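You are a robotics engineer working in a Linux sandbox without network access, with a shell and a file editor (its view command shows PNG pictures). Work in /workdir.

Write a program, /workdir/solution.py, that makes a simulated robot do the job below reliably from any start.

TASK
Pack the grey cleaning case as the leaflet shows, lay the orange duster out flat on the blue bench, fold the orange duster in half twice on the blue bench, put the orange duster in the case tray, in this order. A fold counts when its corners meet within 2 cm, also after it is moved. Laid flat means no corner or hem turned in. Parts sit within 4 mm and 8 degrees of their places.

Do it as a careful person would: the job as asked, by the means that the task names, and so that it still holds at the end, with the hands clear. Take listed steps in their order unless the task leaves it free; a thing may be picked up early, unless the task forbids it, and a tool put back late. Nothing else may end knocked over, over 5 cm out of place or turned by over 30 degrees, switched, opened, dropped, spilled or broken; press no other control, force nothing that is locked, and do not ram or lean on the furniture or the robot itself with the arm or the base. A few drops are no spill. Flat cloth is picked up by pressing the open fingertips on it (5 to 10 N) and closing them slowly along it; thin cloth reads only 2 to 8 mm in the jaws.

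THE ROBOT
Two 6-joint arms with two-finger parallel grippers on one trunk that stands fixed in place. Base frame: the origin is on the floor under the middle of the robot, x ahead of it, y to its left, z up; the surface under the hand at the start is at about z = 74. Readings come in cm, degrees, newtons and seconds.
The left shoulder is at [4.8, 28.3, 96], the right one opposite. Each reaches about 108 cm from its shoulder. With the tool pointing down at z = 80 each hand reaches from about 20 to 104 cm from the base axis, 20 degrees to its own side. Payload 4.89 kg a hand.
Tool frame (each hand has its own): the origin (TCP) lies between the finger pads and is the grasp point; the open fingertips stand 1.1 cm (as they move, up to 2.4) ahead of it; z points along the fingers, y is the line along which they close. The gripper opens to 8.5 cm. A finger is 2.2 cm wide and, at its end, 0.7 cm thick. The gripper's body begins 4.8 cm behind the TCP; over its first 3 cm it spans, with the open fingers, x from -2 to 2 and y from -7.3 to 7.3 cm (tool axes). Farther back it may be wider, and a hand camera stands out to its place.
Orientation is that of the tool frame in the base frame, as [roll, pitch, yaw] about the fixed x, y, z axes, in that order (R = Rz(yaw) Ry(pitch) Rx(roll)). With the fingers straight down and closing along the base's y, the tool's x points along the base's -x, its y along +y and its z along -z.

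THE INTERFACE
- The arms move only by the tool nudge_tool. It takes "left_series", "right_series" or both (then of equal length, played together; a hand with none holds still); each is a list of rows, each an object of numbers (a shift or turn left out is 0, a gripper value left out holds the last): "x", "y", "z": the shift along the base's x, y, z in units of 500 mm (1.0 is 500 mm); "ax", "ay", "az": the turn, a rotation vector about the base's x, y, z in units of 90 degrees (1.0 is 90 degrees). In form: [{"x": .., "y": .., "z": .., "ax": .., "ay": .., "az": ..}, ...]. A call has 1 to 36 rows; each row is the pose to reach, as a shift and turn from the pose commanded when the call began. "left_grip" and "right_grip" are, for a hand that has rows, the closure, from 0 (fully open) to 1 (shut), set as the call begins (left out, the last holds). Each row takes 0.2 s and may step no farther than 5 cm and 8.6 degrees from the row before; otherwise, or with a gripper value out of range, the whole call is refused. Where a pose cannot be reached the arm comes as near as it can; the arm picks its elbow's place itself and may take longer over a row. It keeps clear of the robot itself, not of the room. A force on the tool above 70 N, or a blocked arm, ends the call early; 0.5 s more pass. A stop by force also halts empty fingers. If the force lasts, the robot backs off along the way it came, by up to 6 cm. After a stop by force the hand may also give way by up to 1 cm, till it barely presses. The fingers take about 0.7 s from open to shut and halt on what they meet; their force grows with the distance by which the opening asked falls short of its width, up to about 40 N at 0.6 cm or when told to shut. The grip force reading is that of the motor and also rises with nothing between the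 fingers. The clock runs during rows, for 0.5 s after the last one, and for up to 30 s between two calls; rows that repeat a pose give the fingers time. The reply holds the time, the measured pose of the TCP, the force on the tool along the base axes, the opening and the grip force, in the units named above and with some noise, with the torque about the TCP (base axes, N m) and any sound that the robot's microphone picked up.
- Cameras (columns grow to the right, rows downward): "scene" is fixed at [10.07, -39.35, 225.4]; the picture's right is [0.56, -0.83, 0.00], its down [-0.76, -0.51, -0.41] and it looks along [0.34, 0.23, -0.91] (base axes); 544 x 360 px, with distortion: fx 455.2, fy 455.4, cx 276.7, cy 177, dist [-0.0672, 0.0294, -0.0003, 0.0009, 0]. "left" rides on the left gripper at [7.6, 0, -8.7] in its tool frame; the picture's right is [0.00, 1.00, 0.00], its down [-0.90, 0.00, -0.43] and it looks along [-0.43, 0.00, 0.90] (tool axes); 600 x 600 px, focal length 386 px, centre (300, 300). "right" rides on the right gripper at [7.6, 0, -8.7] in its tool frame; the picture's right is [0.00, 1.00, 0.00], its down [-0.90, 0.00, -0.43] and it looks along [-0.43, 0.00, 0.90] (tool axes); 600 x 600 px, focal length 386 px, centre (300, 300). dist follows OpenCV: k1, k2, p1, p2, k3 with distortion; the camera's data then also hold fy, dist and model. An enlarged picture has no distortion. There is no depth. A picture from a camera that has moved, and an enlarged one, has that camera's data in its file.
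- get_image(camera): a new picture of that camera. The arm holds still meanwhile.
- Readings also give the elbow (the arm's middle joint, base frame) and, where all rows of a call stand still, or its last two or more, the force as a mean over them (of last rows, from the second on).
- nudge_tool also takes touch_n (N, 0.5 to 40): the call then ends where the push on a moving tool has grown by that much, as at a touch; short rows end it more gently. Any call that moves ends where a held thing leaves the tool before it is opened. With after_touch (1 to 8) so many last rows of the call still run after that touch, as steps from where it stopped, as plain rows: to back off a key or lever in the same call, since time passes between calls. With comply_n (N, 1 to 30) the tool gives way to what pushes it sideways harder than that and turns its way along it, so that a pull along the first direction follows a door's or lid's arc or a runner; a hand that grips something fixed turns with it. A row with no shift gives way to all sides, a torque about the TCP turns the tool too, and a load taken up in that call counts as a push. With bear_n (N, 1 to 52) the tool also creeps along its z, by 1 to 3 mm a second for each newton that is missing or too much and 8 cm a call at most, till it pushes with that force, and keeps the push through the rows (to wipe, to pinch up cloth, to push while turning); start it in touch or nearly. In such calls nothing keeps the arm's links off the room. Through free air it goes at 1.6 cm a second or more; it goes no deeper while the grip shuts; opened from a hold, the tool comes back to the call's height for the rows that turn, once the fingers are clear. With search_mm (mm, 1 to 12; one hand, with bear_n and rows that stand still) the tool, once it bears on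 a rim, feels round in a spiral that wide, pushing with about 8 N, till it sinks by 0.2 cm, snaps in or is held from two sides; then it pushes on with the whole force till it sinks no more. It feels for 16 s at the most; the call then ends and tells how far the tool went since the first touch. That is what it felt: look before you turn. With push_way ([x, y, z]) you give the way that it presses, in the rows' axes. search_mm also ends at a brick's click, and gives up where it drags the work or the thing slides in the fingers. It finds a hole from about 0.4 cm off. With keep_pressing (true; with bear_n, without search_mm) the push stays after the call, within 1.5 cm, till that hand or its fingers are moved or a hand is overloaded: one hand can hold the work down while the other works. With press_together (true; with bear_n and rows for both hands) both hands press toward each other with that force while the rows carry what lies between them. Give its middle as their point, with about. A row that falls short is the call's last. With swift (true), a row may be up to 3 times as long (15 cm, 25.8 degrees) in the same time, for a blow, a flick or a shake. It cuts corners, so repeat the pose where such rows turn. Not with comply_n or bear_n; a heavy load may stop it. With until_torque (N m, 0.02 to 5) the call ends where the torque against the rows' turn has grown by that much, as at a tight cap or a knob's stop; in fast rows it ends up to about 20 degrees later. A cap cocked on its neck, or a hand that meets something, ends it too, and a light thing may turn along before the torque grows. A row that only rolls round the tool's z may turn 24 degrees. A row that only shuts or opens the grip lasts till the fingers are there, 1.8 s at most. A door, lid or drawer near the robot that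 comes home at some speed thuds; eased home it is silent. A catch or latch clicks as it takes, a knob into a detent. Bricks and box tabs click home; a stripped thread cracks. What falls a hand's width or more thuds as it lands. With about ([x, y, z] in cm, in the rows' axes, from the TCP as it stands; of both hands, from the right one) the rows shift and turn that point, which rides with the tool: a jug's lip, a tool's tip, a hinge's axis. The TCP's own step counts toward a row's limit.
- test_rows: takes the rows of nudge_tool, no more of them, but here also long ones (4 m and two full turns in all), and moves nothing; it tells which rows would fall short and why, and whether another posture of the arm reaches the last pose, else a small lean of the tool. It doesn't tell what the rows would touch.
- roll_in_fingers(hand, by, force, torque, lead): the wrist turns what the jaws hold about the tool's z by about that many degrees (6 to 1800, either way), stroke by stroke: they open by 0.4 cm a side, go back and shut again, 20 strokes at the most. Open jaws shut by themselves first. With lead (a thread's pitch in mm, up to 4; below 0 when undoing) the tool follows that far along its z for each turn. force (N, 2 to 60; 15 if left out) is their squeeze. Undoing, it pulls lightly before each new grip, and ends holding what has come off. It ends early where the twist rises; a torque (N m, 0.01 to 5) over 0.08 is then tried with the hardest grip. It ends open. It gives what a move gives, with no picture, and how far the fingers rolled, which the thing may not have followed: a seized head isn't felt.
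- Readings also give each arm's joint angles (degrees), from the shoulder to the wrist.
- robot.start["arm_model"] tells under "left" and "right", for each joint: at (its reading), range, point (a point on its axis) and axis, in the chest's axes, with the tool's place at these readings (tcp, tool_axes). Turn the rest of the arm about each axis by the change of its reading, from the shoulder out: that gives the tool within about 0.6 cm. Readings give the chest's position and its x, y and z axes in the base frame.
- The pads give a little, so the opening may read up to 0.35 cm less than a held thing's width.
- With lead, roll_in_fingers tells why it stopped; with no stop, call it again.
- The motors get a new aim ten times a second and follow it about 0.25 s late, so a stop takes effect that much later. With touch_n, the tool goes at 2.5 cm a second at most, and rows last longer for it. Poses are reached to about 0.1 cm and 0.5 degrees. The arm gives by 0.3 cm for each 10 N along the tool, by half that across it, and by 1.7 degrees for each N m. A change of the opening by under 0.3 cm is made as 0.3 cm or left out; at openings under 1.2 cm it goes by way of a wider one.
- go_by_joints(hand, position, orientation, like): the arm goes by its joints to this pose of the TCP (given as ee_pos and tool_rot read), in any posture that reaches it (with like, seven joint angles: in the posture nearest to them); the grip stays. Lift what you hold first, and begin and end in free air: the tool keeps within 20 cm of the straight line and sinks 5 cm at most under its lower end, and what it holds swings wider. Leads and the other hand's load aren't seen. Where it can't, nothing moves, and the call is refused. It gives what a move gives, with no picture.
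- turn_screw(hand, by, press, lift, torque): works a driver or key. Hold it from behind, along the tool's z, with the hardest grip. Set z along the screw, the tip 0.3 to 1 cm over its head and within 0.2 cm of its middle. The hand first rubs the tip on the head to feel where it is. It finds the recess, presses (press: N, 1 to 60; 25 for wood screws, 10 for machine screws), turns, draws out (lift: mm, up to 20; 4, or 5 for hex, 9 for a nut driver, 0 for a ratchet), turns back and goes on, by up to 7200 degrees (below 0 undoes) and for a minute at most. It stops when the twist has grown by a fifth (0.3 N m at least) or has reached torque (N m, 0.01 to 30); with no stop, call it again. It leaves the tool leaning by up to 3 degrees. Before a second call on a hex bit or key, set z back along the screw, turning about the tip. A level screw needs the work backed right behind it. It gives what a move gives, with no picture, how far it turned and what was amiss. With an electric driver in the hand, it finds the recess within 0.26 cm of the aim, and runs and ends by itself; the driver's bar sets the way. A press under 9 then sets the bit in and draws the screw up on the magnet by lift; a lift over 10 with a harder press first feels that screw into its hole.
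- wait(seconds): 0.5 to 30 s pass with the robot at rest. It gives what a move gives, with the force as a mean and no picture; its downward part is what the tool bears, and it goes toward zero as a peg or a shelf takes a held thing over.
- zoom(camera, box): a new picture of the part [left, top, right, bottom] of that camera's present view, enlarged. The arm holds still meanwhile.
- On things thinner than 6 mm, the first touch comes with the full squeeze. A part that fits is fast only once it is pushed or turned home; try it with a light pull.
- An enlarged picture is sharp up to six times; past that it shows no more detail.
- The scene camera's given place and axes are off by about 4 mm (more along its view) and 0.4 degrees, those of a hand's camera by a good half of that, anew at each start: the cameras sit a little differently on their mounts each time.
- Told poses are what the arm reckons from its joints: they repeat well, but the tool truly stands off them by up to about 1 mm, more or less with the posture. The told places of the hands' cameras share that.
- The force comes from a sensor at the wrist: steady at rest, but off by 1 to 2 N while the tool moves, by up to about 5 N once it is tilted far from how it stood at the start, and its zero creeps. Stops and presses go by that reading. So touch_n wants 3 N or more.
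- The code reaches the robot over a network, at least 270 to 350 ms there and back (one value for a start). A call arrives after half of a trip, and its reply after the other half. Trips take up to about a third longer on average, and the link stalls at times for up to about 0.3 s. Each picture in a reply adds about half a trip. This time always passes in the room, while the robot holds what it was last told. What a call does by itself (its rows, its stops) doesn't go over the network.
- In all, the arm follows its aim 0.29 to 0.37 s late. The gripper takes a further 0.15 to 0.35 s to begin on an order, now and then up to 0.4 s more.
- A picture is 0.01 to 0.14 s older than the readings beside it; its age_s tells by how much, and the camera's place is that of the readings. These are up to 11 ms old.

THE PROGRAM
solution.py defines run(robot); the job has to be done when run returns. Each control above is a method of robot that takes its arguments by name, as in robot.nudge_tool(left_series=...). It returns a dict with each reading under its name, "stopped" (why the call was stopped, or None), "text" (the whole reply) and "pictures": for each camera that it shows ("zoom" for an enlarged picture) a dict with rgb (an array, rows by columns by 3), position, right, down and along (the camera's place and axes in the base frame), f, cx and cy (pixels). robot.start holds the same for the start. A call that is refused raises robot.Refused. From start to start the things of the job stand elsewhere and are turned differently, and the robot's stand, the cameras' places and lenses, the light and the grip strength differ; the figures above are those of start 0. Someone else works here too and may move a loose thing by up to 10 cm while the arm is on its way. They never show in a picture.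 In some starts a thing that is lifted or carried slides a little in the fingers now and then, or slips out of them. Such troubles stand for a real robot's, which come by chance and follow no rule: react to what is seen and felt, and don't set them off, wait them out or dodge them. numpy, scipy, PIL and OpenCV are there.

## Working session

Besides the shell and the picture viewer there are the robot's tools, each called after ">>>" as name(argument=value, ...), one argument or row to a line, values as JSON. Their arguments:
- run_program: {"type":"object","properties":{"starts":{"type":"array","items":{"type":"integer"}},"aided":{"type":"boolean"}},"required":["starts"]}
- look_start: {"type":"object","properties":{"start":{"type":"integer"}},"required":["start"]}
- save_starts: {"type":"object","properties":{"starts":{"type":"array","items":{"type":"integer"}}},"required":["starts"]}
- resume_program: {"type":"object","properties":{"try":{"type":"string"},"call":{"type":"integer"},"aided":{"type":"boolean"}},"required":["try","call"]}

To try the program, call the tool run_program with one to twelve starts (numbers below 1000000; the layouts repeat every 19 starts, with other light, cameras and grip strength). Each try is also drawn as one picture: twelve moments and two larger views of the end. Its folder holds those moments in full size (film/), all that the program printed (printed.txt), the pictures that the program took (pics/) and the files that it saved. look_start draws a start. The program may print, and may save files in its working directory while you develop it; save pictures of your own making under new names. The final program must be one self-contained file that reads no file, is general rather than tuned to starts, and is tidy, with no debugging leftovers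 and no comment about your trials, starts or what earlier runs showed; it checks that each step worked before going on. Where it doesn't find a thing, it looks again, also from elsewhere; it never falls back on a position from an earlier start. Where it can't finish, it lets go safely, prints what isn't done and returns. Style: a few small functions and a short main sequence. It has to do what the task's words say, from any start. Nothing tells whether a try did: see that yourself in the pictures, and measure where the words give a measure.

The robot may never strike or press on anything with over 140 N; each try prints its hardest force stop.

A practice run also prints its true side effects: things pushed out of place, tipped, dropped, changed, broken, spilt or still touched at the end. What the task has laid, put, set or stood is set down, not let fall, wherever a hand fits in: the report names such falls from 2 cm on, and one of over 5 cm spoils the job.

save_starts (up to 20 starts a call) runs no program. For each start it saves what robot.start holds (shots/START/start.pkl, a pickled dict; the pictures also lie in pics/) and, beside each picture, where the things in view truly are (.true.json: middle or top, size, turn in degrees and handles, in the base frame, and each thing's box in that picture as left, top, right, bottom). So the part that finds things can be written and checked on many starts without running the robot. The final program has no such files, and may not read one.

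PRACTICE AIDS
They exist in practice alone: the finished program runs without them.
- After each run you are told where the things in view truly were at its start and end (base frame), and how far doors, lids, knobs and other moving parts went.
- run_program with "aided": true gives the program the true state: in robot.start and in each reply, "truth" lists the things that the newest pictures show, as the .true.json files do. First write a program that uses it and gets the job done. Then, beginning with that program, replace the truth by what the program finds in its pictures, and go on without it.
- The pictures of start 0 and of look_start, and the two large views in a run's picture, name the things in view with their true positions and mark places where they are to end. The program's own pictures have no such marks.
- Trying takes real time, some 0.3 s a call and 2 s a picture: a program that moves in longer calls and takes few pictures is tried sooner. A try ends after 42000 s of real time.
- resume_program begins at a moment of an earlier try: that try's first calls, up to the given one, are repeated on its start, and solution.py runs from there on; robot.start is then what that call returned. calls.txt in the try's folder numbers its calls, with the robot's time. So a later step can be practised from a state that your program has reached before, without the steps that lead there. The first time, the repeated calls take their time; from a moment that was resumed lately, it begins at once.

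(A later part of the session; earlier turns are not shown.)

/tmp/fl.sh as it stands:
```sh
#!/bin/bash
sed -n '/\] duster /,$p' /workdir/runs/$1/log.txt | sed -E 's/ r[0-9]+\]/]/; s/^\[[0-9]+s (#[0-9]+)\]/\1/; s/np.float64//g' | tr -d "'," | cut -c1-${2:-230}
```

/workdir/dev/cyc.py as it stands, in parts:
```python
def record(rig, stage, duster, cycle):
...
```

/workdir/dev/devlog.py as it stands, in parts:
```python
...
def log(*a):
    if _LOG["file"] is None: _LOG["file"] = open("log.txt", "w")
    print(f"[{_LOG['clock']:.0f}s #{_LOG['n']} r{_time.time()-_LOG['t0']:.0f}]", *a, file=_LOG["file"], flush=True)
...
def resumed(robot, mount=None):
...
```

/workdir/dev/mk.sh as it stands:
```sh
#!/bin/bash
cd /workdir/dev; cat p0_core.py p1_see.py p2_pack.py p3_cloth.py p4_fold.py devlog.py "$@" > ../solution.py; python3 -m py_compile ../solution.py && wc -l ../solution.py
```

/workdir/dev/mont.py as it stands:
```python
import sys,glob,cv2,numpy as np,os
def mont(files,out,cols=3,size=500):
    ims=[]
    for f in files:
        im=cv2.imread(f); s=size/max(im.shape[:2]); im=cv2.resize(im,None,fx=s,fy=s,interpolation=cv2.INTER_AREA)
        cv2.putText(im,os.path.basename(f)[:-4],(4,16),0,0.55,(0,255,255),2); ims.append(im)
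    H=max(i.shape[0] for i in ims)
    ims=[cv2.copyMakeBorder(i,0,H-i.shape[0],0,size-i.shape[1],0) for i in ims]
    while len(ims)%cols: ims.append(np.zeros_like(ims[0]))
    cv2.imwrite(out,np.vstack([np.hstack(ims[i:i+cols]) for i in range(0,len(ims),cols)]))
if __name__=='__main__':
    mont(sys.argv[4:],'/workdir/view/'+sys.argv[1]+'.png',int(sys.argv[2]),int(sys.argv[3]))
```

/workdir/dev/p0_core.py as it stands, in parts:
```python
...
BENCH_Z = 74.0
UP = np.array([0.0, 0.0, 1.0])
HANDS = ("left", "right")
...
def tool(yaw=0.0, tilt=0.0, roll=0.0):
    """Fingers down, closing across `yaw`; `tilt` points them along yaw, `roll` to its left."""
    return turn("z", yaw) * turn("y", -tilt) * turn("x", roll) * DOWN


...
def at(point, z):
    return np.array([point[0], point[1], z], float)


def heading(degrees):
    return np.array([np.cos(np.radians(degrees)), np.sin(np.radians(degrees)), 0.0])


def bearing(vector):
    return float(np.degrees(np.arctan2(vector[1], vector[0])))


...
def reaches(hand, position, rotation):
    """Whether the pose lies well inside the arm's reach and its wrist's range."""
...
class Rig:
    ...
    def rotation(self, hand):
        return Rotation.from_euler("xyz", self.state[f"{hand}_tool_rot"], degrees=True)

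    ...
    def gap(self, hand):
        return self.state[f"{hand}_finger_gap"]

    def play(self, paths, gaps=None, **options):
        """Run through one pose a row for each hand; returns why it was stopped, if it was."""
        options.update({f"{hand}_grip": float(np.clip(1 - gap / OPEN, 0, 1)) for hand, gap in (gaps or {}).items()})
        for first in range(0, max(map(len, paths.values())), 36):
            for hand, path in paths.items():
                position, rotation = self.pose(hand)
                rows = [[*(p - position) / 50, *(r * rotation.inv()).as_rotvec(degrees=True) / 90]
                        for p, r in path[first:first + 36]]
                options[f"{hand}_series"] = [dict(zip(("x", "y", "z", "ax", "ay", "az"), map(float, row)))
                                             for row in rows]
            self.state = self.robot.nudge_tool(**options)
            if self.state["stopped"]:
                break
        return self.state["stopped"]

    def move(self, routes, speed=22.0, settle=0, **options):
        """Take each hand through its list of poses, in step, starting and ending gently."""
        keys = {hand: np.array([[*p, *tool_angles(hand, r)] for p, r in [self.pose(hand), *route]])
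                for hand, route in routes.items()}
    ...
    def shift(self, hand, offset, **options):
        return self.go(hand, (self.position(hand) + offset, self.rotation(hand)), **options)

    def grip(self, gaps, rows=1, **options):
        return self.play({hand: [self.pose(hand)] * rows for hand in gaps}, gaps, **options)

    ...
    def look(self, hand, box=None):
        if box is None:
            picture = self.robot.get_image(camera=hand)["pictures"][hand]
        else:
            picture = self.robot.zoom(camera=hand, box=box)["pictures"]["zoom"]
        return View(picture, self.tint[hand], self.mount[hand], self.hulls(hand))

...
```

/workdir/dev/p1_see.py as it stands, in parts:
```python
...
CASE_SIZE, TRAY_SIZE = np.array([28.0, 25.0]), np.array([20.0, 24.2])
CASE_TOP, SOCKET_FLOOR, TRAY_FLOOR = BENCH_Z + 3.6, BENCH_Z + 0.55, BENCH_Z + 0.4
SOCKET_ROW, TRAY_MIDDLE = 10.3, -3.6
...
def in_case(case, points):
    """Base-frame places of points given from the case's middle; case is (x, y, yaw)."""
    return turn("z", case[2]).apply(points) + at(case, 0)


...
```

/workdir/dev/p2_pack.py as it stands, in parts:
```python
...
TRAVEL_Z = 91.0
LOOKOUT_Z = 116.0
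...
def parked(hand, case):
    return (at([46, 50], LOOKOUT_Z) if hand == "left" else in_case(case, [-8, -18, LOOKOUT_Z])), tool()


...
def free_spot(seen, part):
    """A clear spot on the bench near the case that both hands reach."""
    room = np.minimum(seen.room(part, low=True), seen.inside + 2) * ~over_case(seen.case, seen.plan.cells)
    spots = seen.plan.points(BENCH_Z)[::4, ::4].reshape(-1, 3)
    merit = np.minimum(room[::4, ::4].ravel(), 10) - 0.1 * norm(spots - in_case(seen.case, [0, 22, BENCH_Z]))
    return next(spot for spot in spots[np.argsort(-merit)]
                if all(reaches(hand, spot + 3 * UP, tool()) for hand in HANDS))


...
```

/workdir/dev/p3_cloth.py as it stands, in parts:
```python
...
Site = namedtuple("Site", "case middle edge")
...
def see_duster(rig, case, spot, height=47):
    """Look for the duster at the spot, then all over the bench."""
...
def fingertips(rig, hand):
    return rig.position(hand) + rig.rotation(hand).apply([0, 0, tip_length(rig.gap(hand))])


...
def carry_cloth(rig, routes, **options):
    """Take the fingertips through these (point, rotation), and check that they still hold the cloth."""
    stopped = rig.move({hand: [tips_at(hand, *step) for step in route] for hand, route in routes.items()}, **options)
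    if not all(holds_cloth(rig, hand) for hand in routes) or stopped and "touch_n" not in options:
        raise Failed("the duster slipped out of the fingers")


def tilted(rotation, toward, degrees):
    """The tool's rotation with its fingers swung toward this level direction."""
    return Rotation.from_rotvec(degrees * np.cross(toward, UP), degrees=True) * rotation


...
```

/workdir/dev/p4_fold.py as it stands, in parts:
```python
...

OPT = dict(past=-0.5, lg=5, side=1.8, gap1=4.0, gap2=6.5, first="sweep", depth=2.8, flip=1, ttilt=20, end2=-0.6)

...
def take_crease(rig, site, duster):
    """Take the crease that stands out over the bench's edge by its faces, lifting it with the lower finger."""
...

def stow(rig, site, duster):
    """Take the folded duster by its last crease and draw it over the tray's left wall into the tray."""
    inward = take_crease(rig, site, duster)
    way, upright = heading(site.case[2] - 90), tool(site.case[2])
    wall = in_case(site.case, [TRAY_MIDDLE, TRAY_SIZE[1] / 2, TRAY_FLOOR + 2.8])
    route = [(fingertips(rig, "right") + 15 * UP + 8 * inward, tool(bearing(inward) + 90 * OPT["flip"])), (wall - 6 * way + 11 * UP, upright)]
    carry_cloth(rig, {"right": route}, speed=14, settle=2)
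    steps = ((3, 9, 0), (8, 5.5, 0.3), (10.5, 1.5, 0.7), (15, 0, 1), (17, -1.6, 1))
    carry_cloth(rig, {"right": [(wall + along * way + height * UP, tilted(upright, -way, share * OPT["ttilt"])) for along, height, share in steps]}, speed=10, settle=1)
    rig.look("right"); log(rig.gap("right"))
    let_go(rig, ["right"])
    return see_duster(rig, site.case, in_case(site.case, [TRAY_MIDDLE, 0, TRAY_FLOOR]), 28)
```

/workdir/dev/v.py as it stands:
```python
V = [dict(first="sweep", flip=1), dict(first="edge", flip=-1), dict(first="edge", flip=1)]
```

View /workdir/view/a.png

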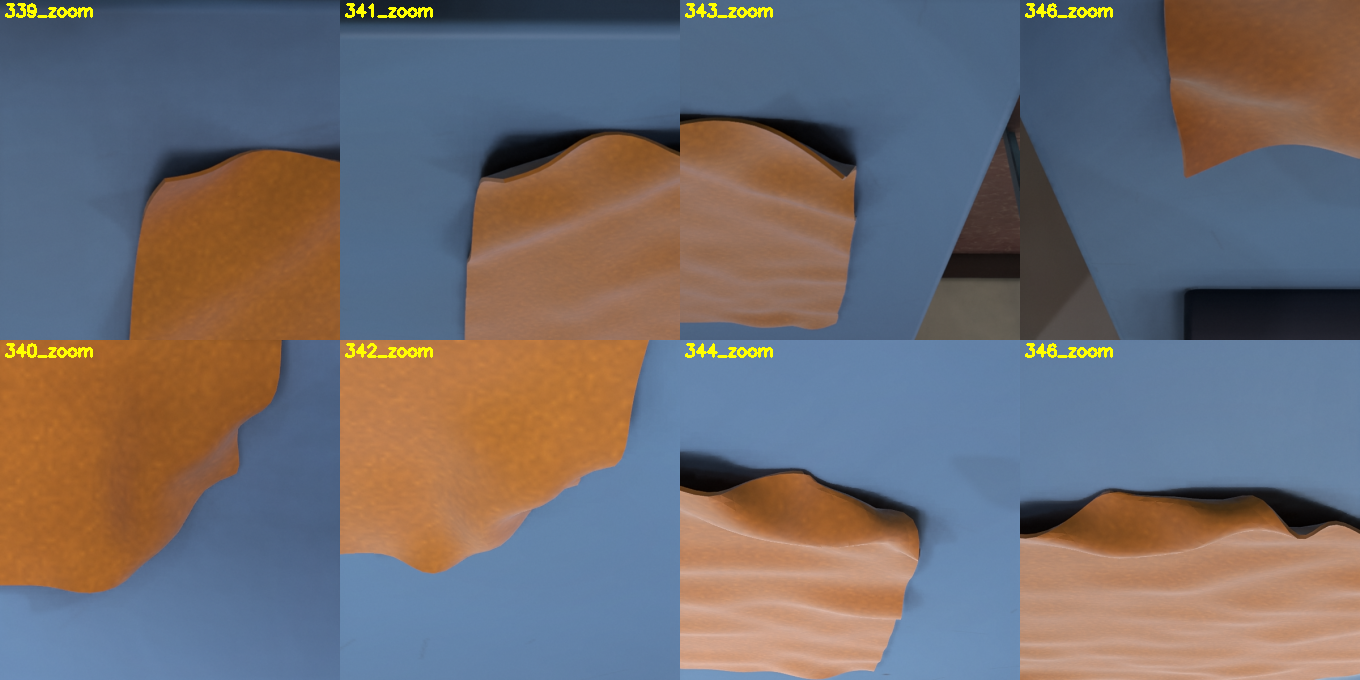

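```bash
cd /workdir/runs; cat > /tmp/rd.py <<'E'
import sys,re
def load(run):
    d={};n=None
    for l in open(f'/workdir/runs/{run}/texts.txt'):
        m=re.match(r'#(\d+) (.*)',l)
        if m: n=int(m[1]); d[n]={}; l=m[2]
        if ': ' in l:
            k,v=l.strip().split(': ',1); d[n][k]=v
        if l.startswith('stopped'): d[n]['stop']=l.strip()[:70]
    return d
def show(run,a,b):
    d=load(run)
    for n in range(a,b+1):
        r=d.get(n,{})
        if 'clock' in r: print(n,r['clock'],*[f"{h[0].upper()} {r[h+'_ee_pos']} y{r[h+'_tool_rot'].split(',')[-1][:-1]} F{r[h+'_force']} g{r[h+'_finger_gap']}/{r[h+'_gripper_force']}".replace(', ',' ') for h in('left','right')],r.get('stop',''))
if __name__=='__main__': show(sys.argv[1],int(sys.argv[2]),int(sys.argv[3]))
E
for s in 20 25 26 34 19 32; do grep -h "pinched" 045_start$s/log.txt | sed -E 's/ r[0-9]+\]//; s/^\[[0-9]+s //' | tr -d "',()" | head -24 | grep "True\|: \[[^]]*\] 0.0" | sed "s/^/$s /"; done | cut -c1-130 | head -30; grep -h pinched 045_start{20,25,26,34}/log.txt | wc -l
python3 /tmp/rd.py 045_start20 288 293; python3 /tmp/rd.py 045_start26 158 163;  python3 /tmp/rd.py 045_start20 171 176; python3 /tmp/rd.py 045_start25 371 375
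```

```text
20 #126 pinched {left: [69.8 40.1] 0.18 39.9 True}
20 #138 pinched {left: [65.2 15.1] 0.18 36.1 True right: [47.8 5.6] 0.3 36.7 True}
20 #153 pinched {left: [67.3 6.3] 0.22 40.0 False right: [48.9 4.2] 0.0 32.3 True}
20 #174 pinched {left: [48.6 25.2] 0.18 31.4 True right: [50.0 4.1] 0.11 40.0 False}
20 #195 pinched {left: [51.1 31.3] 0.11 40.5 False right: [58.1 9.5] 0.22 40.1 True}
20 #209 pinched {left: [46.0 9.2] 0.18 31.7 True}
20 #221 pinched {left: [60.2 33.4] 0.18 40.3 True right: [44.7 17.3] 0.3 39.6 False}
20 #244 pinched {left: [46.3 29.2] 0.18 39.7 True right: [41.2 7.0] 0.18 32.4 True}
20 #270 pinched {left: [67.5 30.0] 0.18 40.1 True right: [44.4 29.4] 0.18 39.9 True}
20 #293 pinched {left: [42.7 6.6] 0.22 39.9 False right: [65.4 5.3] 0.0 31.8 True}
20 #304 pinched {left: [44.2 6.5] 0.22 39.6 True right: [64.5 5.0] 0.18 30.4 True}
20 #338 pinched {left: [63.0 13.5] 0.18 39.7 True right: [48.7 2.1] 0.18 39.7 True}
20 #353 pinched {left: [46.9 31.1] 0.15 40.4 True right: [47.3 9.1] 0.22 39.5 True}
25 #164 pinched {left: [68.3 19.5] 0.27 22.2 True}
25 #176 pinched {left: [68.4 28.1] 0.27 26.5 True right: [69.1 5.5] 0.35 27.2 False}
25 #191 pinched {left: [70.9 19.0] 0.11 26.7 False right: [80.6 2.1] 0.24 19.2 True}
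25 #218 pinched {left: [79.8 15.8] 0.19 26.8 False right: [68.9 -4.6] 0.0 21.8 True}
25 #229 pinched {left: [79.0 14.7] 0.24 26.6 True right: [69.7 -4.1] 0.0 17.7 True}
25 #240 pinched {left: [78.7 13.8] 0.24 26.6 True right: [70.2 -3.6] 0.19 26.6 True}
25 #277 pinched {left: [68.3 25.0] 0.19 26.9 True right: [69.1 0.3] 0.24 22.7 True}
25 #298 pinched {left: [55.8 25.3] 0.19 27.2 True right: [55.8 1.5] 0.24 26.1 True}
25 #325 pinched {left: [77.5 21.9] 0.0 22.0 False right: [72.7 -0.6] 0.24 27.0 True}
25 #336 pinched {left: [66.9 24.4] 0.19 23.8 True right: [63.9 1.6] 0.27 26.1 True}
25 #373 pinched {left: [60.9 24.0] 0.19 26.9 False right: [61.2 0.6] 0.11 26.9 True}
25 #395 pinched {left: [77.3 26.3] 0.0 21.3 True}
25 #415 pinched {left: [70.0 27.3] 0.76 22.7 False right: [61.5 8.6] 0.24 17.6 True}
25 #438 pinched {left: [72.9 24.5] 0.24 27.1 True right: [73.6 1.7] 0.19 27.4 True}
25 #453 pinched {left: [61.3 26.0] 0.19 26.4 False right: [61.4 3.3] 0.24 18.2 True}
25 #477 pinched {left: [68.7 24.7] 0.24 26.6 True right: [69.2 -0.2] 0.24 26.6 True}
25 #497 pinched {left: [65.4 25.1] 0.19 27.2 False right: [65.8 1.5] 0.0 22.2 False}
54
288 698.0 L [42.68 6.62 77.42] y 131.5 F[-0.4 0.6 0.2] g4.03/0.1 R [65.42 5.32 77.48] y -136.7 F[-0.1 0.0 0.5] g4.0/0.2 
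289 699.7 L [42.73 6.6 76.39] y 131.5 F[-0.9 0.8 2.6] g4.07/0.7 R [65.44 5.35 76.4] y -136.7 F[-0.4 -0.5 3.2] g4.0/0.0 
290 701.4 L [42.74 6.58 76.36] y 131.5 F[-2.2 1.7 10.1] g4.07/1.7 R [65.42 5.33 76.38] y -136.7 F[0.1 1.0 6.6] g4.0/0.9 
291 703.5 L [44.17 6.45 76.56] y 131.5 F[-0.4 -0.5 9.7] g0.22/39.8 R [64.02 5.4 76.52] y -136.8 F[0.1 -1.3 9.4] g0.15/1.7 
292 705.6 L [44.14 6.48 76.55] y 131.5 F[-4.2 1.9 16.1] g0.22/39.6 R [63.98 5.41 76.55] y -136.9 F[-0.3 0.1 2.9] g0.48/0.0 
293 707.0 L [44.13 6.49 76.56] y 131.5 F[0.0 0.3 9.1] g0.22/39.9 R [64.05 5.35 76.55] y -136.9 F[-0.4 -0.6 2.4] g0.0/31.8 
158 372.1 L [55.64 26.99 77.43] y -150.0 F[0.1 -0.5 -0.1] g4.03/0.1 R [53.61 4.39 77.43] y 134.0 F[-0.1 -0.4 0.5] g4.03/0.0 
159 373.8 L [55.6 26.95 76.4] y -150.0 F[0.5 0.0 2.0] g4.03/0.3 R [53.59 4.39 76.38] y 134.0 F[-0.8 -0.6 2.2] g4.03/0.2 
160 375.6 L [55.62 26.94 76.38] y -150.0 F[-0.5 0.1 7.9] g4.09/1.0 R [53.61 4.41 76.36] y 134.0 F[-1.3 -1.1 7.0] g4.09/1.3 
161 377.7 L [55.47 25.36 76.54] y -149.8 F[-0.2 1.0 10.8] g0.0/2.1 R [53.8 5.9 76.51] y 134.1 F[-1.6 -2.5 11.7] g0.37/2.3 
162 384.5 L [55.44 25.34 76.6] y -149.9 F[0.2 -0.3 0.5] g0.4/0.1 R [53.83 5.92 76.59] y 134.1 F[-1.2 -1.0 0.5] g0.65/0.3 
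163 386.0 L [55.43 25.34 76.6] y -149.9 F[0.3 0.4 -0.3] g0.0/24.6 R [53.83 5.92 76.6] y 134.1 F[-1.1 -1.1 0.2] g0.25/28.8 
171 406.3 L [48.57 25.23 76.37] y -120.8 F[-1.0 -0.1 3.2] g4.03/1.1 R [49.96 4.14 76.36] y 140.5 F[-0.5 0.6 7.4] g4.07/1.6 
172 409.2 L [48.7 24.12 76.58] y -120.9 F[-1.1 0.1 4.2] g0.3/4.6 R [49.87 5.51 76.55] y 140.4 F[-0.3 -1.3 11.0] g0.11/39.9 
173 411.5 L [48.73 24.11 76.6] y -120.9 F[-0.2 -0.2 2.5] g0.7/0.1 R [49.87 5.51 76.55] y 140.4 F[-0.1 -1.4 10.9] g0.11/39.7 
174 413.0 L [48.72 24.1 76.59] y -120.9 F[-0.8 0.1 2.6] g0.18/31.4 R [49.87 5.51 76.55] y 140.4 F[-0.1 -1.3 11.0] g0.11/40.0 
175 416.5 L [70.98 27.39 103.56] y -124.2 F[-0.9 0.4 -0.5] g0.18/31.7 R [71.08 8.73 103.49] y 137.1 F[-0.2 0.2 -0.1] g0.11/39.6 
176 418.0 L [71.04 28.24 103.64] y -124.3 F[-0.2 -0.1 -0.1] g0.18/31.4 R [71.0 7.87 103.58] y 137.1 F[-0.3 -0.5 0.4] g0.0/31.7 stopped in row 2 (left hand): the force on the tool changed by as much
371 915.5 L [60.94 22.56 76.55] y -133.7 F[-0.4 1.6 9.0] g0.19/27.1 R [61.21 2.13 76.57] y 138.6 F[-1.1 -1.7 10.3] g0.16/8.8 
372 917.8 L [60.95 22.56 76.55] y -133.7 F[-0.3 0.6 8.6] g0.19/27.1 R [61.26 2.16 76.62] y 138.6 F[0.5 0.1 2.2] g0.51/0.0 
373 919.4 L [60.95 22.56 76.55] y -133.7 F[0.4 1.3 9.1] g0.19/26.9 R [61.24 2.15 76.61] y 138.6 F[0.2 -0.5 2.1] g0.11/26.9 
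374 923.1 L [86.02 23.27 103.51] y -134.6 F[0.5 0.0 0.4] g0.19/26.4 R [85.33 2.43 103.34] y 136.7 F[0.2 -0.9 -0.8] g0.08/27.2 
375 925.3 L [86.17 25.53 103.9] y -134.6 F[1.2 0.0 0.0] g0.19/27.2 R [85.42 0.33 103.63] y 137.0 F[0.5 -1.0 -0.3] g0.0/20.3 stopped in row 1 (right hand): the force on the tool changed by as muc
```

```bash
cd /workdir/runs; awk '/^#289 /,/^#290 /' 045_start25/texts.txt | cut -c1-330 | grep -v "chest\|torque\|gap\|gripper"; python3 /tmp/rd.py 045_start34 226 233;  python3 /tmp/rd.py 045_start26 220 225; python3 /tmp/rd.py 045_start20 148 153; python3 /tmp/rd.py 045_start20 161 161; grep -n "joint" /workdir/shots/0/start.pkl 2>/dev/null | head -1; python3 - <<'E'
import pickle,glob
s=pickle.load(open(sorted(glob.glob('/workdir/shots/*/start.pkl'))[0],'rb'))
for j in s['arm_model']['right']['joints'] if isinstance(s['arm_model']['right'],dict) and 'joints' in s['arm_model']['right'] else [s['arm_model']['right']]: print(j)
E
```

```text
#289 clock: 712.5
left_ee_pos: [48.48, 13.5, 97.86]
left_tool_rot: [-179.9, 9.7, 179.8]
left_force: [0.6, 1.4, 0.8]
left_joint angles: [20.3, 1.8, 0.0, 116.1, 127.1, 93.3, 19.8]
left_elbow: [7.0, 40.88, 138.49]
right_ee_pos: [70.81, 13.11, 98.41]
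right_tool_rot: [-179.8, 9.4, -7.5]
right_force: [0.3, -0.4, 0.6]
right_joint angles: [29.6, 67.3, 0.0, 6.1, 66.0, 84.2, -143.2]
right_elbow: [39.68, -22.02, 112.4]
right hand out of reach, approached as far as the arm can: row 26 (row 26: joint 3 at its end (1 is at the shoulder); short by 0.9 cm and 7.0 degrees)
left joints allow a turn about the tool's z of: [190.0, -150.0]
right joints allow a turn about the tool's z of: [310.0, -30.0]
#290 clock: 714.4
226 567.5 L [54.31 9.95 76.89] y 178.9 F[0.2 0.2 0.5] g6.53/0.0 R [65.78 9.61 76.89] y -1.1 F[-0.1 0.0 0.0] g6.47/0.0 
227 569.3 L [54.54 9.93 76.11] y 178.8 F[-0.9 0.4 4.8] g6.55/0.8 R [65.64 9.63 76.13] y -1.0 F[0.3 -0.2 9.8] g6.55/2.7 
228 571.1 L [54.54 9.9 76.08] y 178.9 F[-1.0 0.7 6.6] g6.6/1.5 R [65.66 9.64 76.14] y -1.1 F[-1.2 -0.8 8.9] g6.55/1.9 
229 575.5 L [54.57 9.88 76.74] y 179.1 F[0.5 -1.1 7.9] g0.35/30.7 R [65.79 9.75 76.81] y -1.0 F[0.0 0.6 7.6] g0.47/19.2 
230 577.8 L [54.57 9.87 76.74] y 179.1 F[-1.9 -1.0 12.8] g0.35/31.1 R [65.76 9.75 76.85] y -1.1 F[-0.3 0.4 2.5] g0.8/2.1 
231 579.4 L [54.56 9.88 76.75] y 179.1 F[0.1 -0.5 8.0] g0.35/31.2 R [65.75 9.75 76.83] y -1.1 F[-0.5 0.4 2.6] g0.45/25.9 
232 582.0 L [54.42 9.97 91.94] y 179.0 F[0.4 0.2 -1.0] g0.35/31.2 R [65.66 9.68 91.91] y -1.2 F[-0.2 0.0 -0.4] g0.45/25.7 
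233 587.0 L [77.37 5.58 91.28] y 89.6 F[0.4 0.6 0.2] g0.35/30.9 R [77.42 -5.58 91.37] y -90.5 F[0.4 0.7 -0.5] g0.45/25.8 
220 527.8 L [45.18 13.35 76.96] y 177.9 F[-0.7 0.1 0.2] g6.51/0.1 R [56.54 12.94 76.94] y -2.3 F[-1.1 1.0 -0.2] g6.51/0.0 
221 529.5 L [45.34 13.31 76.09] y 177.9 F[-0.5 -0.3 2.7] g6.51/0.2 R [56.39 12.97 76.08] y -2.3 F[-0.2 -1.2 10.9] g6.6/3.7 
222 531.2 L [45.37 13.32 76.07] y 177.9 F[-1.3 0.1 6.6] g6.57/1.1 R [56.4 12.94 76.09] y -2.3 F[-0.5 0.0 8.5] g6.6/2.1 
223 535.1 L [45.37 13.31 76.73] y 177.9 F[-5.3 1.2 18.9] g0.4/30.8 R [56.52 12.93 76.78] y -2.4 F[-1.4 -0.9 8.0] g1.21/29.1 
224 537.7 L [45.25 13.37 92.04] y 177.9 F[-0.6 0.3 -0.6] g0.4/30.8 R [56.43 12.92 91.91] y -2.3 F[-0.7 0.4 -0.2] g1.21/28.0 
225 542.4 L [67.38 8.76 91.3] y 89.8 F[-1.2 -0.1 -0.5] g0.43/31.1 R [67.29 -2.41 91.38] y -90.3 F[-0.8 -0.7 -0.2] g1.12/25.9 
148 356.0 L [67.26 6.36 77.46] y 55.4 F[-0.6 -0.4 0.2] g4.03/0.0 R [48.91 4.21 77.42] y 141.1 F[-0.5 -0.4 0.8] g4.03/0.1 
149 357.7 L [67.34 6.31 76.49] y 55.4 F[-0.7 -0.6 5.8] g4.03/1.3 R [48.95 4.26 76.4] y 141.1 F[0.2 -0.1 1.3] g4.03/0.5 
150 359.4 L [67.35 6.32 76.47] y 55.4 F[-0.1 -1.1 7.9] g4.07/0.9 R [48.97 4.27 76.36] y 141.1 F[-1.0 -1.2 7.7] g4.07/1.3 
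151 360.6 L [66.8 6.27 76.75] y 55.7 F[-1.4 0.2 3.3] g0.22/39.9 R [49.57 4.44 76.55] y 141.2 F[0.8 -0.6 4.4] g2.07/1.0 stopped in row 3 (right hand): the arm was blocked; the commanded pose
152 362.5 L [66.82 6.3 76.74] y 55.7 F[-1.3 -0.9 4.4] g0.22/39.9 R [49.52 4.37 76.53] y 141.3 F[-0.3 0.0 3.6] g2.41/0.0 
153 364.8 L [66.82 6.3 76.74] y 55.7 F[-1.2 -0.8 4.4] g0.22/40.0 R [49.52 4.36 76.53] y 141.4 F[-0.4 -0.9 3.6] g0.0/32.3 
161 384.9 L [67.2 6.15 85.91] y 48.9 F[-0.7 -0.3 0.6] g4.03/0.1 R [49.81 4.23 85.4] y 139.4 F[-0.7 -0.6 1.2] g4.0/0.0 
{'at': [7.33, 8.27, 0.0, 91.16, 99.49, 89.99, 7.34], 'range': [[-170.0, 170.0], [-95.0, 112.0], [0.0, 0.0], [2.0, 164.0], [-66.0, 273.0], [-170.0, 170.0], [-175.0, 175.0]], 'point': [[6.0, -42.0, 0.0], [4.24, -28.31, 0.0], [4.24, -28.31, 0.0], [11.97, -40.53, 42.06], [50.33, -35.59, 35.64], [48.71, -22.99, 35.64], [58.64, -21.71, 25.65]], 'axis': [[0.0, 0.0, 1.0], [-0.1276, 0.9918, 0.0], [0.0, 0.0, 0.0], [-0.1276, 0.9918, 0.0], [0.1276, -0.9918, 0.0], [-0.9918, -0.1276, -0.0012], [0.0012, 0.0003, -1.0]], 'slides': [False, False, False, False, False, False, False], 'tcp': [58.65, -21.71, 11.45], 'tool_axes': [[-1.0, 0.0001, -0.0012], [0.0001, 1.0, 0.0003], [0.0012, 0.0003, -1.0]]}
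```

```bash
cd /workdir; for s in 34 19; do ls runs/045_start$s/pics/*.png | tail -n +1 | xargs -n1 basename | tail -$([ $s = 34 ] && echo 8 || echo 14) | tr '\n' ' '; echo; done; python3 dev/mont.py a 3 440 $(ls runs/045_start34/pics/*.png | tail -7 | head -6)
```

```text
267_zoom.png 283_right.png 284_zoom.png 292_right.png 295_right.png 300_right.png 301_zoom.png 304_right.png 
229_zoom.png 236_right.png 242_right.png 247_right.png 248_zoom.png 250_right.png 261_right.png 273_right.png 285_right.png 301_right.png 304_right.png 306_left.png 308_right.png 310_right.png 
```

View /workdir/view/a.png

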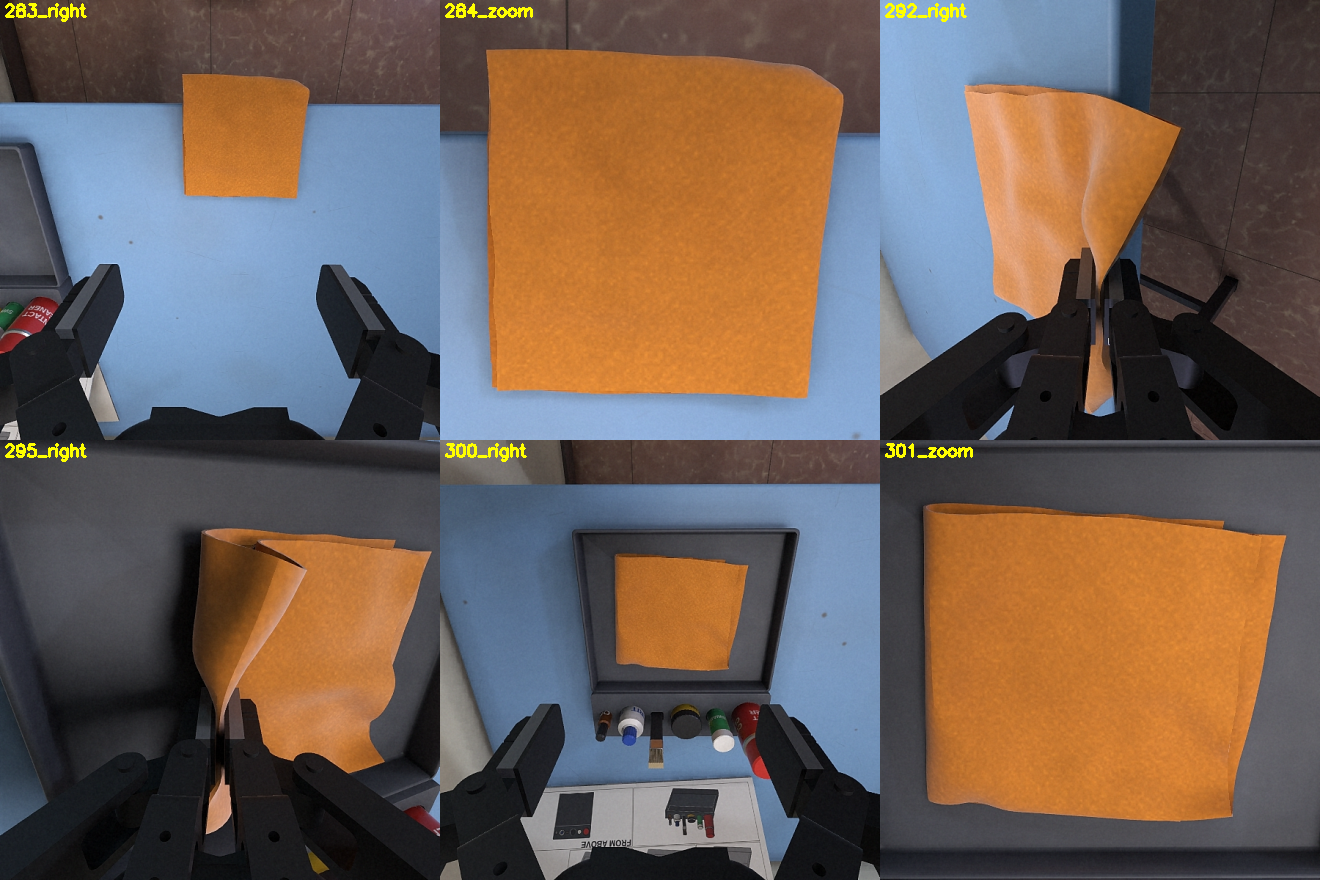

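```bash
cd /workdir/dev; python3 - <<'E'
import re
s=open('p0_core.py').read()
s=s.replace('''            self.state = self.robot.nudge_tool(**options)
            if self.state["stopped"]:
                break
        return self.state["stopped"]
''','''            try:
                self.state = self.robot.nudge_tool(**options)
            except self.robot.Refused as refusal:
                return str(refusal)
            if self.state["stopped"]:
                break
        return self.state["stopped"]
''')
open('p0_core.py','w').write(s)
s=open('p2_pack.py').read()
s=s.replace("in_case(case, [-8, -18, LOOKOUT_Z])","in_case(case, [-10, -10, LOOKOUT_Z])")
s=s.replace('''                if all(reaches(hand, spot + 3 * UP, tool()) for hand in HANDS))''','''                if reaches("right", spot + 3 * UP, tool()) and reaches("left", at(spot + [2, -9, 0], TRAVEL_Z), tool(-90)))''')
open('p2_pack.py','w').write(s)
s=open('p4_fold.py').read()
i=s.index('def stow(')
s=s[:i]+'''def stow(rig, site, duster):
    """Take the folded duster by its last crease and draw it over the tray's right wall into the tray."""
    inward = take_crease(rig, site, duster)
    way, upright = heading(site.case[2] + 90), tool(site.case[2])
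    wall = in_case(site.case, [TRAY_MIDDLE, -TRAY_SIZE[1] / 2, CASE_TOP])
    route = [(fingertips(rig, "right") + 15 * UP + 8 * inward, tool(bearing(inward) + 90 * OPT["flip"])), (wall + 30 * way + 15 * UP, upright),
             (wall - 5 * way + 15 * UP, tilted(upright, -way, 15)), (wall - 5 * way + 11 * UP, tilted(upright, -way, 15))]
    carry_cloth(rig, {"right": route}, speed=14, settle=2)
    steps = ((3, 9, 0.4), (8, 5.5, 0.7), (11, 2.5, 1), (OPT["tend"], OPT["th"], 1))
    carry_cloth(rig, {"right": [(wall + along * way + height * UP, tilted(upright, -way, share * OPT["ttilt"])) for along, height, share in steps]}, speed=10, settle=1)
    rig.look("right"); log(rig.gap("right"))
    rig.grip({"right": 2.0}, rows=2)
    rig.shift("right", rig.rotation("right").apply([0, 0, -6]), speed=10)
    return see_duster(rig, site.case, in_case(site.case, [TRAY_MIDDLE, 0, TRAY_FLOOR]), 28)
'''
s=s.replace("ttilt=20,","ttilt=60, tend=17.5, th=0.8,")
open('p4_fold.py','w').write(s)
E
cat > /tmp/table.py <<'E'
import sys,re,glob
# table.py RUN:CALL ... -> dev/table.py
out={}
for a in sys.argv[1:]:
    run,call=a.split(':')
    src=run
    clock=float(next(l for l in open(f'/workdir/runs/{run}/calls.txt') if l.split()[0]==call).split()[1])
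    t=open(f'/workdir/runs/{src}/log.txt').read()
    m=re.search(r'PACKED \[(.*?)\] (\[.*\])',t); e=re.search(r'edge \[(.*?)\]',t)
    out[clock]=([float(x) for x in m[1].split()],eval(m[2]),[float(x) for x in e[1].split()])
open('/workdir/dev/table.py','w').write('\nTABLE = '+repr(out)+'''
def from_table(robot):
    case, mount, edge = TABLE[min(TABLE, key=lambda c: abs(c - robot.start["clock"]))]
    rig, edge = resumed(robot, mount), np.array(edge)
    return rig, Site(np.array(case), edge + [18.5, 0, 0], edge)
''')
E
python3 /tmp/table.py 045_start19:189 045_start34:241 045_start26:233
cat > x8.py <<'E'

def run(robot):
    rig, site = from_table(robot)
    duster = see_duster(rig, site.case, at([site.edge[0] + 8, max(site.case[1] + 37, 0)], BENCH_Z), 28)
    OPT.update(V[0])
    record(rig, "tray", stow(rig, site, duster), 0)
E
echo 'V = [dict(flip=1)]' > v.py; ./mk.sh cyc.py table.py x8.py v.py
```

```text
1541 ../solution.py
```

>>> resume_program(
  try="045_start34",
  call=241,
  aided=true,
)

```text
start 34: the program ran to its end; ended at 651 s after 21 calls; force stops 0; side effects: none; picture: runs/048_start34/film.png
truly, at the start (base frame, cm): contact cleaner can middle [67.4, -4.0, 80.2], turned 37.0 degrees; swab tube middle [68.7, 8.8, 78.4], turned 114.0 degrees; polish jar middle [58.1, 38.5, 76.7], turned 47.0 degrees; dusting brush middle [56.8, 18.7, 74.8], turned -98.0 degrees; spirit bottle middle [69.2, 31.4, 78.1], turned -158.0 degrees; dial oil vial middle [67.0, 13.5, 77.9], turned -61.0 degrees; orange duster middle [81.1, 23.1, 75.9], its own corners [[77.1, 23.9, 74.1], [84.1, 16.5, 74.1], [77.0, 20.4, 79.8], [84.5, 35.8, 74.5]], 23% lying open; blue bench top [84.8, -8.5, 74.0], turned -90.0 degrees; case tray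 top [64.7, -39.0, 74.4], turned -90.0 degrees; grey cleaning case middle [68.3, -39.0, 75.8], turned -90.0 degrees
truly, at the end (base frame, cm): contact cleaner can middle [78.7, -29.4, 80.8], turned 36.0 degrees; swab tube middle [78.6, -33.9, 79.0], turned 114.0 degrees; polish jar middle [78.7, -38.3, 77.4], turned 47.0 degrees; dusting brush middle [78.7, -42.3, 80.7], turned -90.0 degrees; spirit bottle middle [78.7, -45.8, 78.7], turned -159.0 degrees; dial oil vial middle [78.7, -49.5, 78.5], turned -61.0 degrees; orange duster middle [64.7, -37.0, 74.9], its own corners [[57.6, -45.2, 74.5], [57.5, -43.3, 74.5], [57.8, -43.5, 75.0], [58.4, -43.5, 74.8]], 28% lying open; blue bench top [84.8, -8.5, 74.0], turned -90.0 degrees; case tray top [64.7, -39.0, 74.4], turned -90.0 degrees; grey cleaning case middle [68.3, -39.0, 75.8], turned -90.0 degrees
```

>>> resume_program(
  try="045_start19",
  call=189,
  aided=true,
)

```text
start 19: the program ran to its end; ended at 518 s after 21 calls; force stops 0; side effects: none; picture: runs/049_start19/film.png
truly, at the start (base frame, cm): contact cleaner can middle [36.7, 38.3, 80.2], turned 99.0 degrees; swab tube middle [36.3, 12.9, 78.4], turned 127.0 degrees; polish jar middle [40.7, -2.4, 76.7], turned -133.0 degrees; dusting brush middle [48.4, 22.5, 74.8], turned -128.0 degrees; spirit bottle middle [43.9, 13.0, 78.1], turned -72.0 degrees; dial oil vial middle [49.8, -7.9, 77.9], turned -105.0 degrees; orange duster middle [60.5, 21.0, 75.8], its own corners [[56.3, 20.9, 74.1], [57.4, 9.4, 74.7], [54.6, 17.8, 76.2], [69.0, 28.8, 74.1]], 22% lying open; blue bench top [69.8, -13.5, 74.0], turned -90.0 degrees; case tray top [49.7, -44.0, 74.4], turned -90.0 degrees; leaflet middle [87.8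, -42.9, 87.3], turned -101.0 degrees; grey cleaning case middle [53.3, -44.0, 75.8], turned -90.0 degrees
truly, at the end (base frame, cm): contact cleaner can middle [63.6, -34.4, 80.8], turned -155.0 degrees; swab tube middle [63.6, -39.0, 79.0], turned 171.0 degrees; polish jar middle [63.6, -43.3, 77.4], turned -133.0 degrees; dusting brush middle [63.7, -47.4, 80.7], turned -90.0 degrees; spirit bottle middle [63.6, -50.8, 78.7], turned -72.0 degrees; dial oil vial middle [63.6, -54.5, 78.5], turned -105.0 degrees; orange duster middle [49.8, -40.8, 74.9], its own corners [[42.7, -47.6, 74.8], [43.1, -46.7, 74.5], [42.2, -47.3, 75.4], [42.6, -47.8, 75.0]], 26% lying open; blue bench top [69.8, -13.5, 74.0], turned -90.0 degrees; case tray top [49.7, -44.0, 74.4], turned -90.0 degrees; grey cleaning case middle [53.3, -44.0, 75.8], turned -90.0 degrees
```

```bash
cd /workdir; for r in $(ls runs | tail -2); do /tmp/fl.sh $r 170; done; python3 dev/mont.py a 3 400 $(for r in $(ls runs | tail -2); do ls runs/$r/pics/*.png | tail -3; done)
```

```text
#4 duster 224 sides [15.2 14.6 15.1 13.5] [20.1 21.2] (open 0.26 z [0.2 0.1 0.6 0.4] 2.0)
#4 overhang 2.5
#11 clamped 0.33 31.2
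#15 0.33
#20 duster 252 sides [15.1 16.3 15.9 13.6] [22. 21.] (open 0.28 z [0.5 0.5 1.0 0.8] 2.8)
#21 REC 0 tray 1.9 6 [[57.6 -45.2 0.5] [57.5 -43.3 0.5] [57.8 -43.5 1.0] [58.4 -43.5 0.8]]
#4 duster 217 sides [14.  14.5 14.7 14.4] [20.1 20.6] (open 0.26 z [0.4 0.1 0.9 0.6] 1.2)
#4 overhang 3.3
#11 clamped 0.47 29.8
#15 0.4
#20 duster 235 sides [15.8 15.1 15.  14.5] [21.4 21.4] (open 0.26 z [0.8 0.5 1.4 1.0] 2.8)
#21 REC 0 tray 1.4 6 [[42.7 -47.6 0.8] [43.1 -46.7 0.5] [42.2 -47.3 1.4] [42.6 -47.8 1.0]]
```

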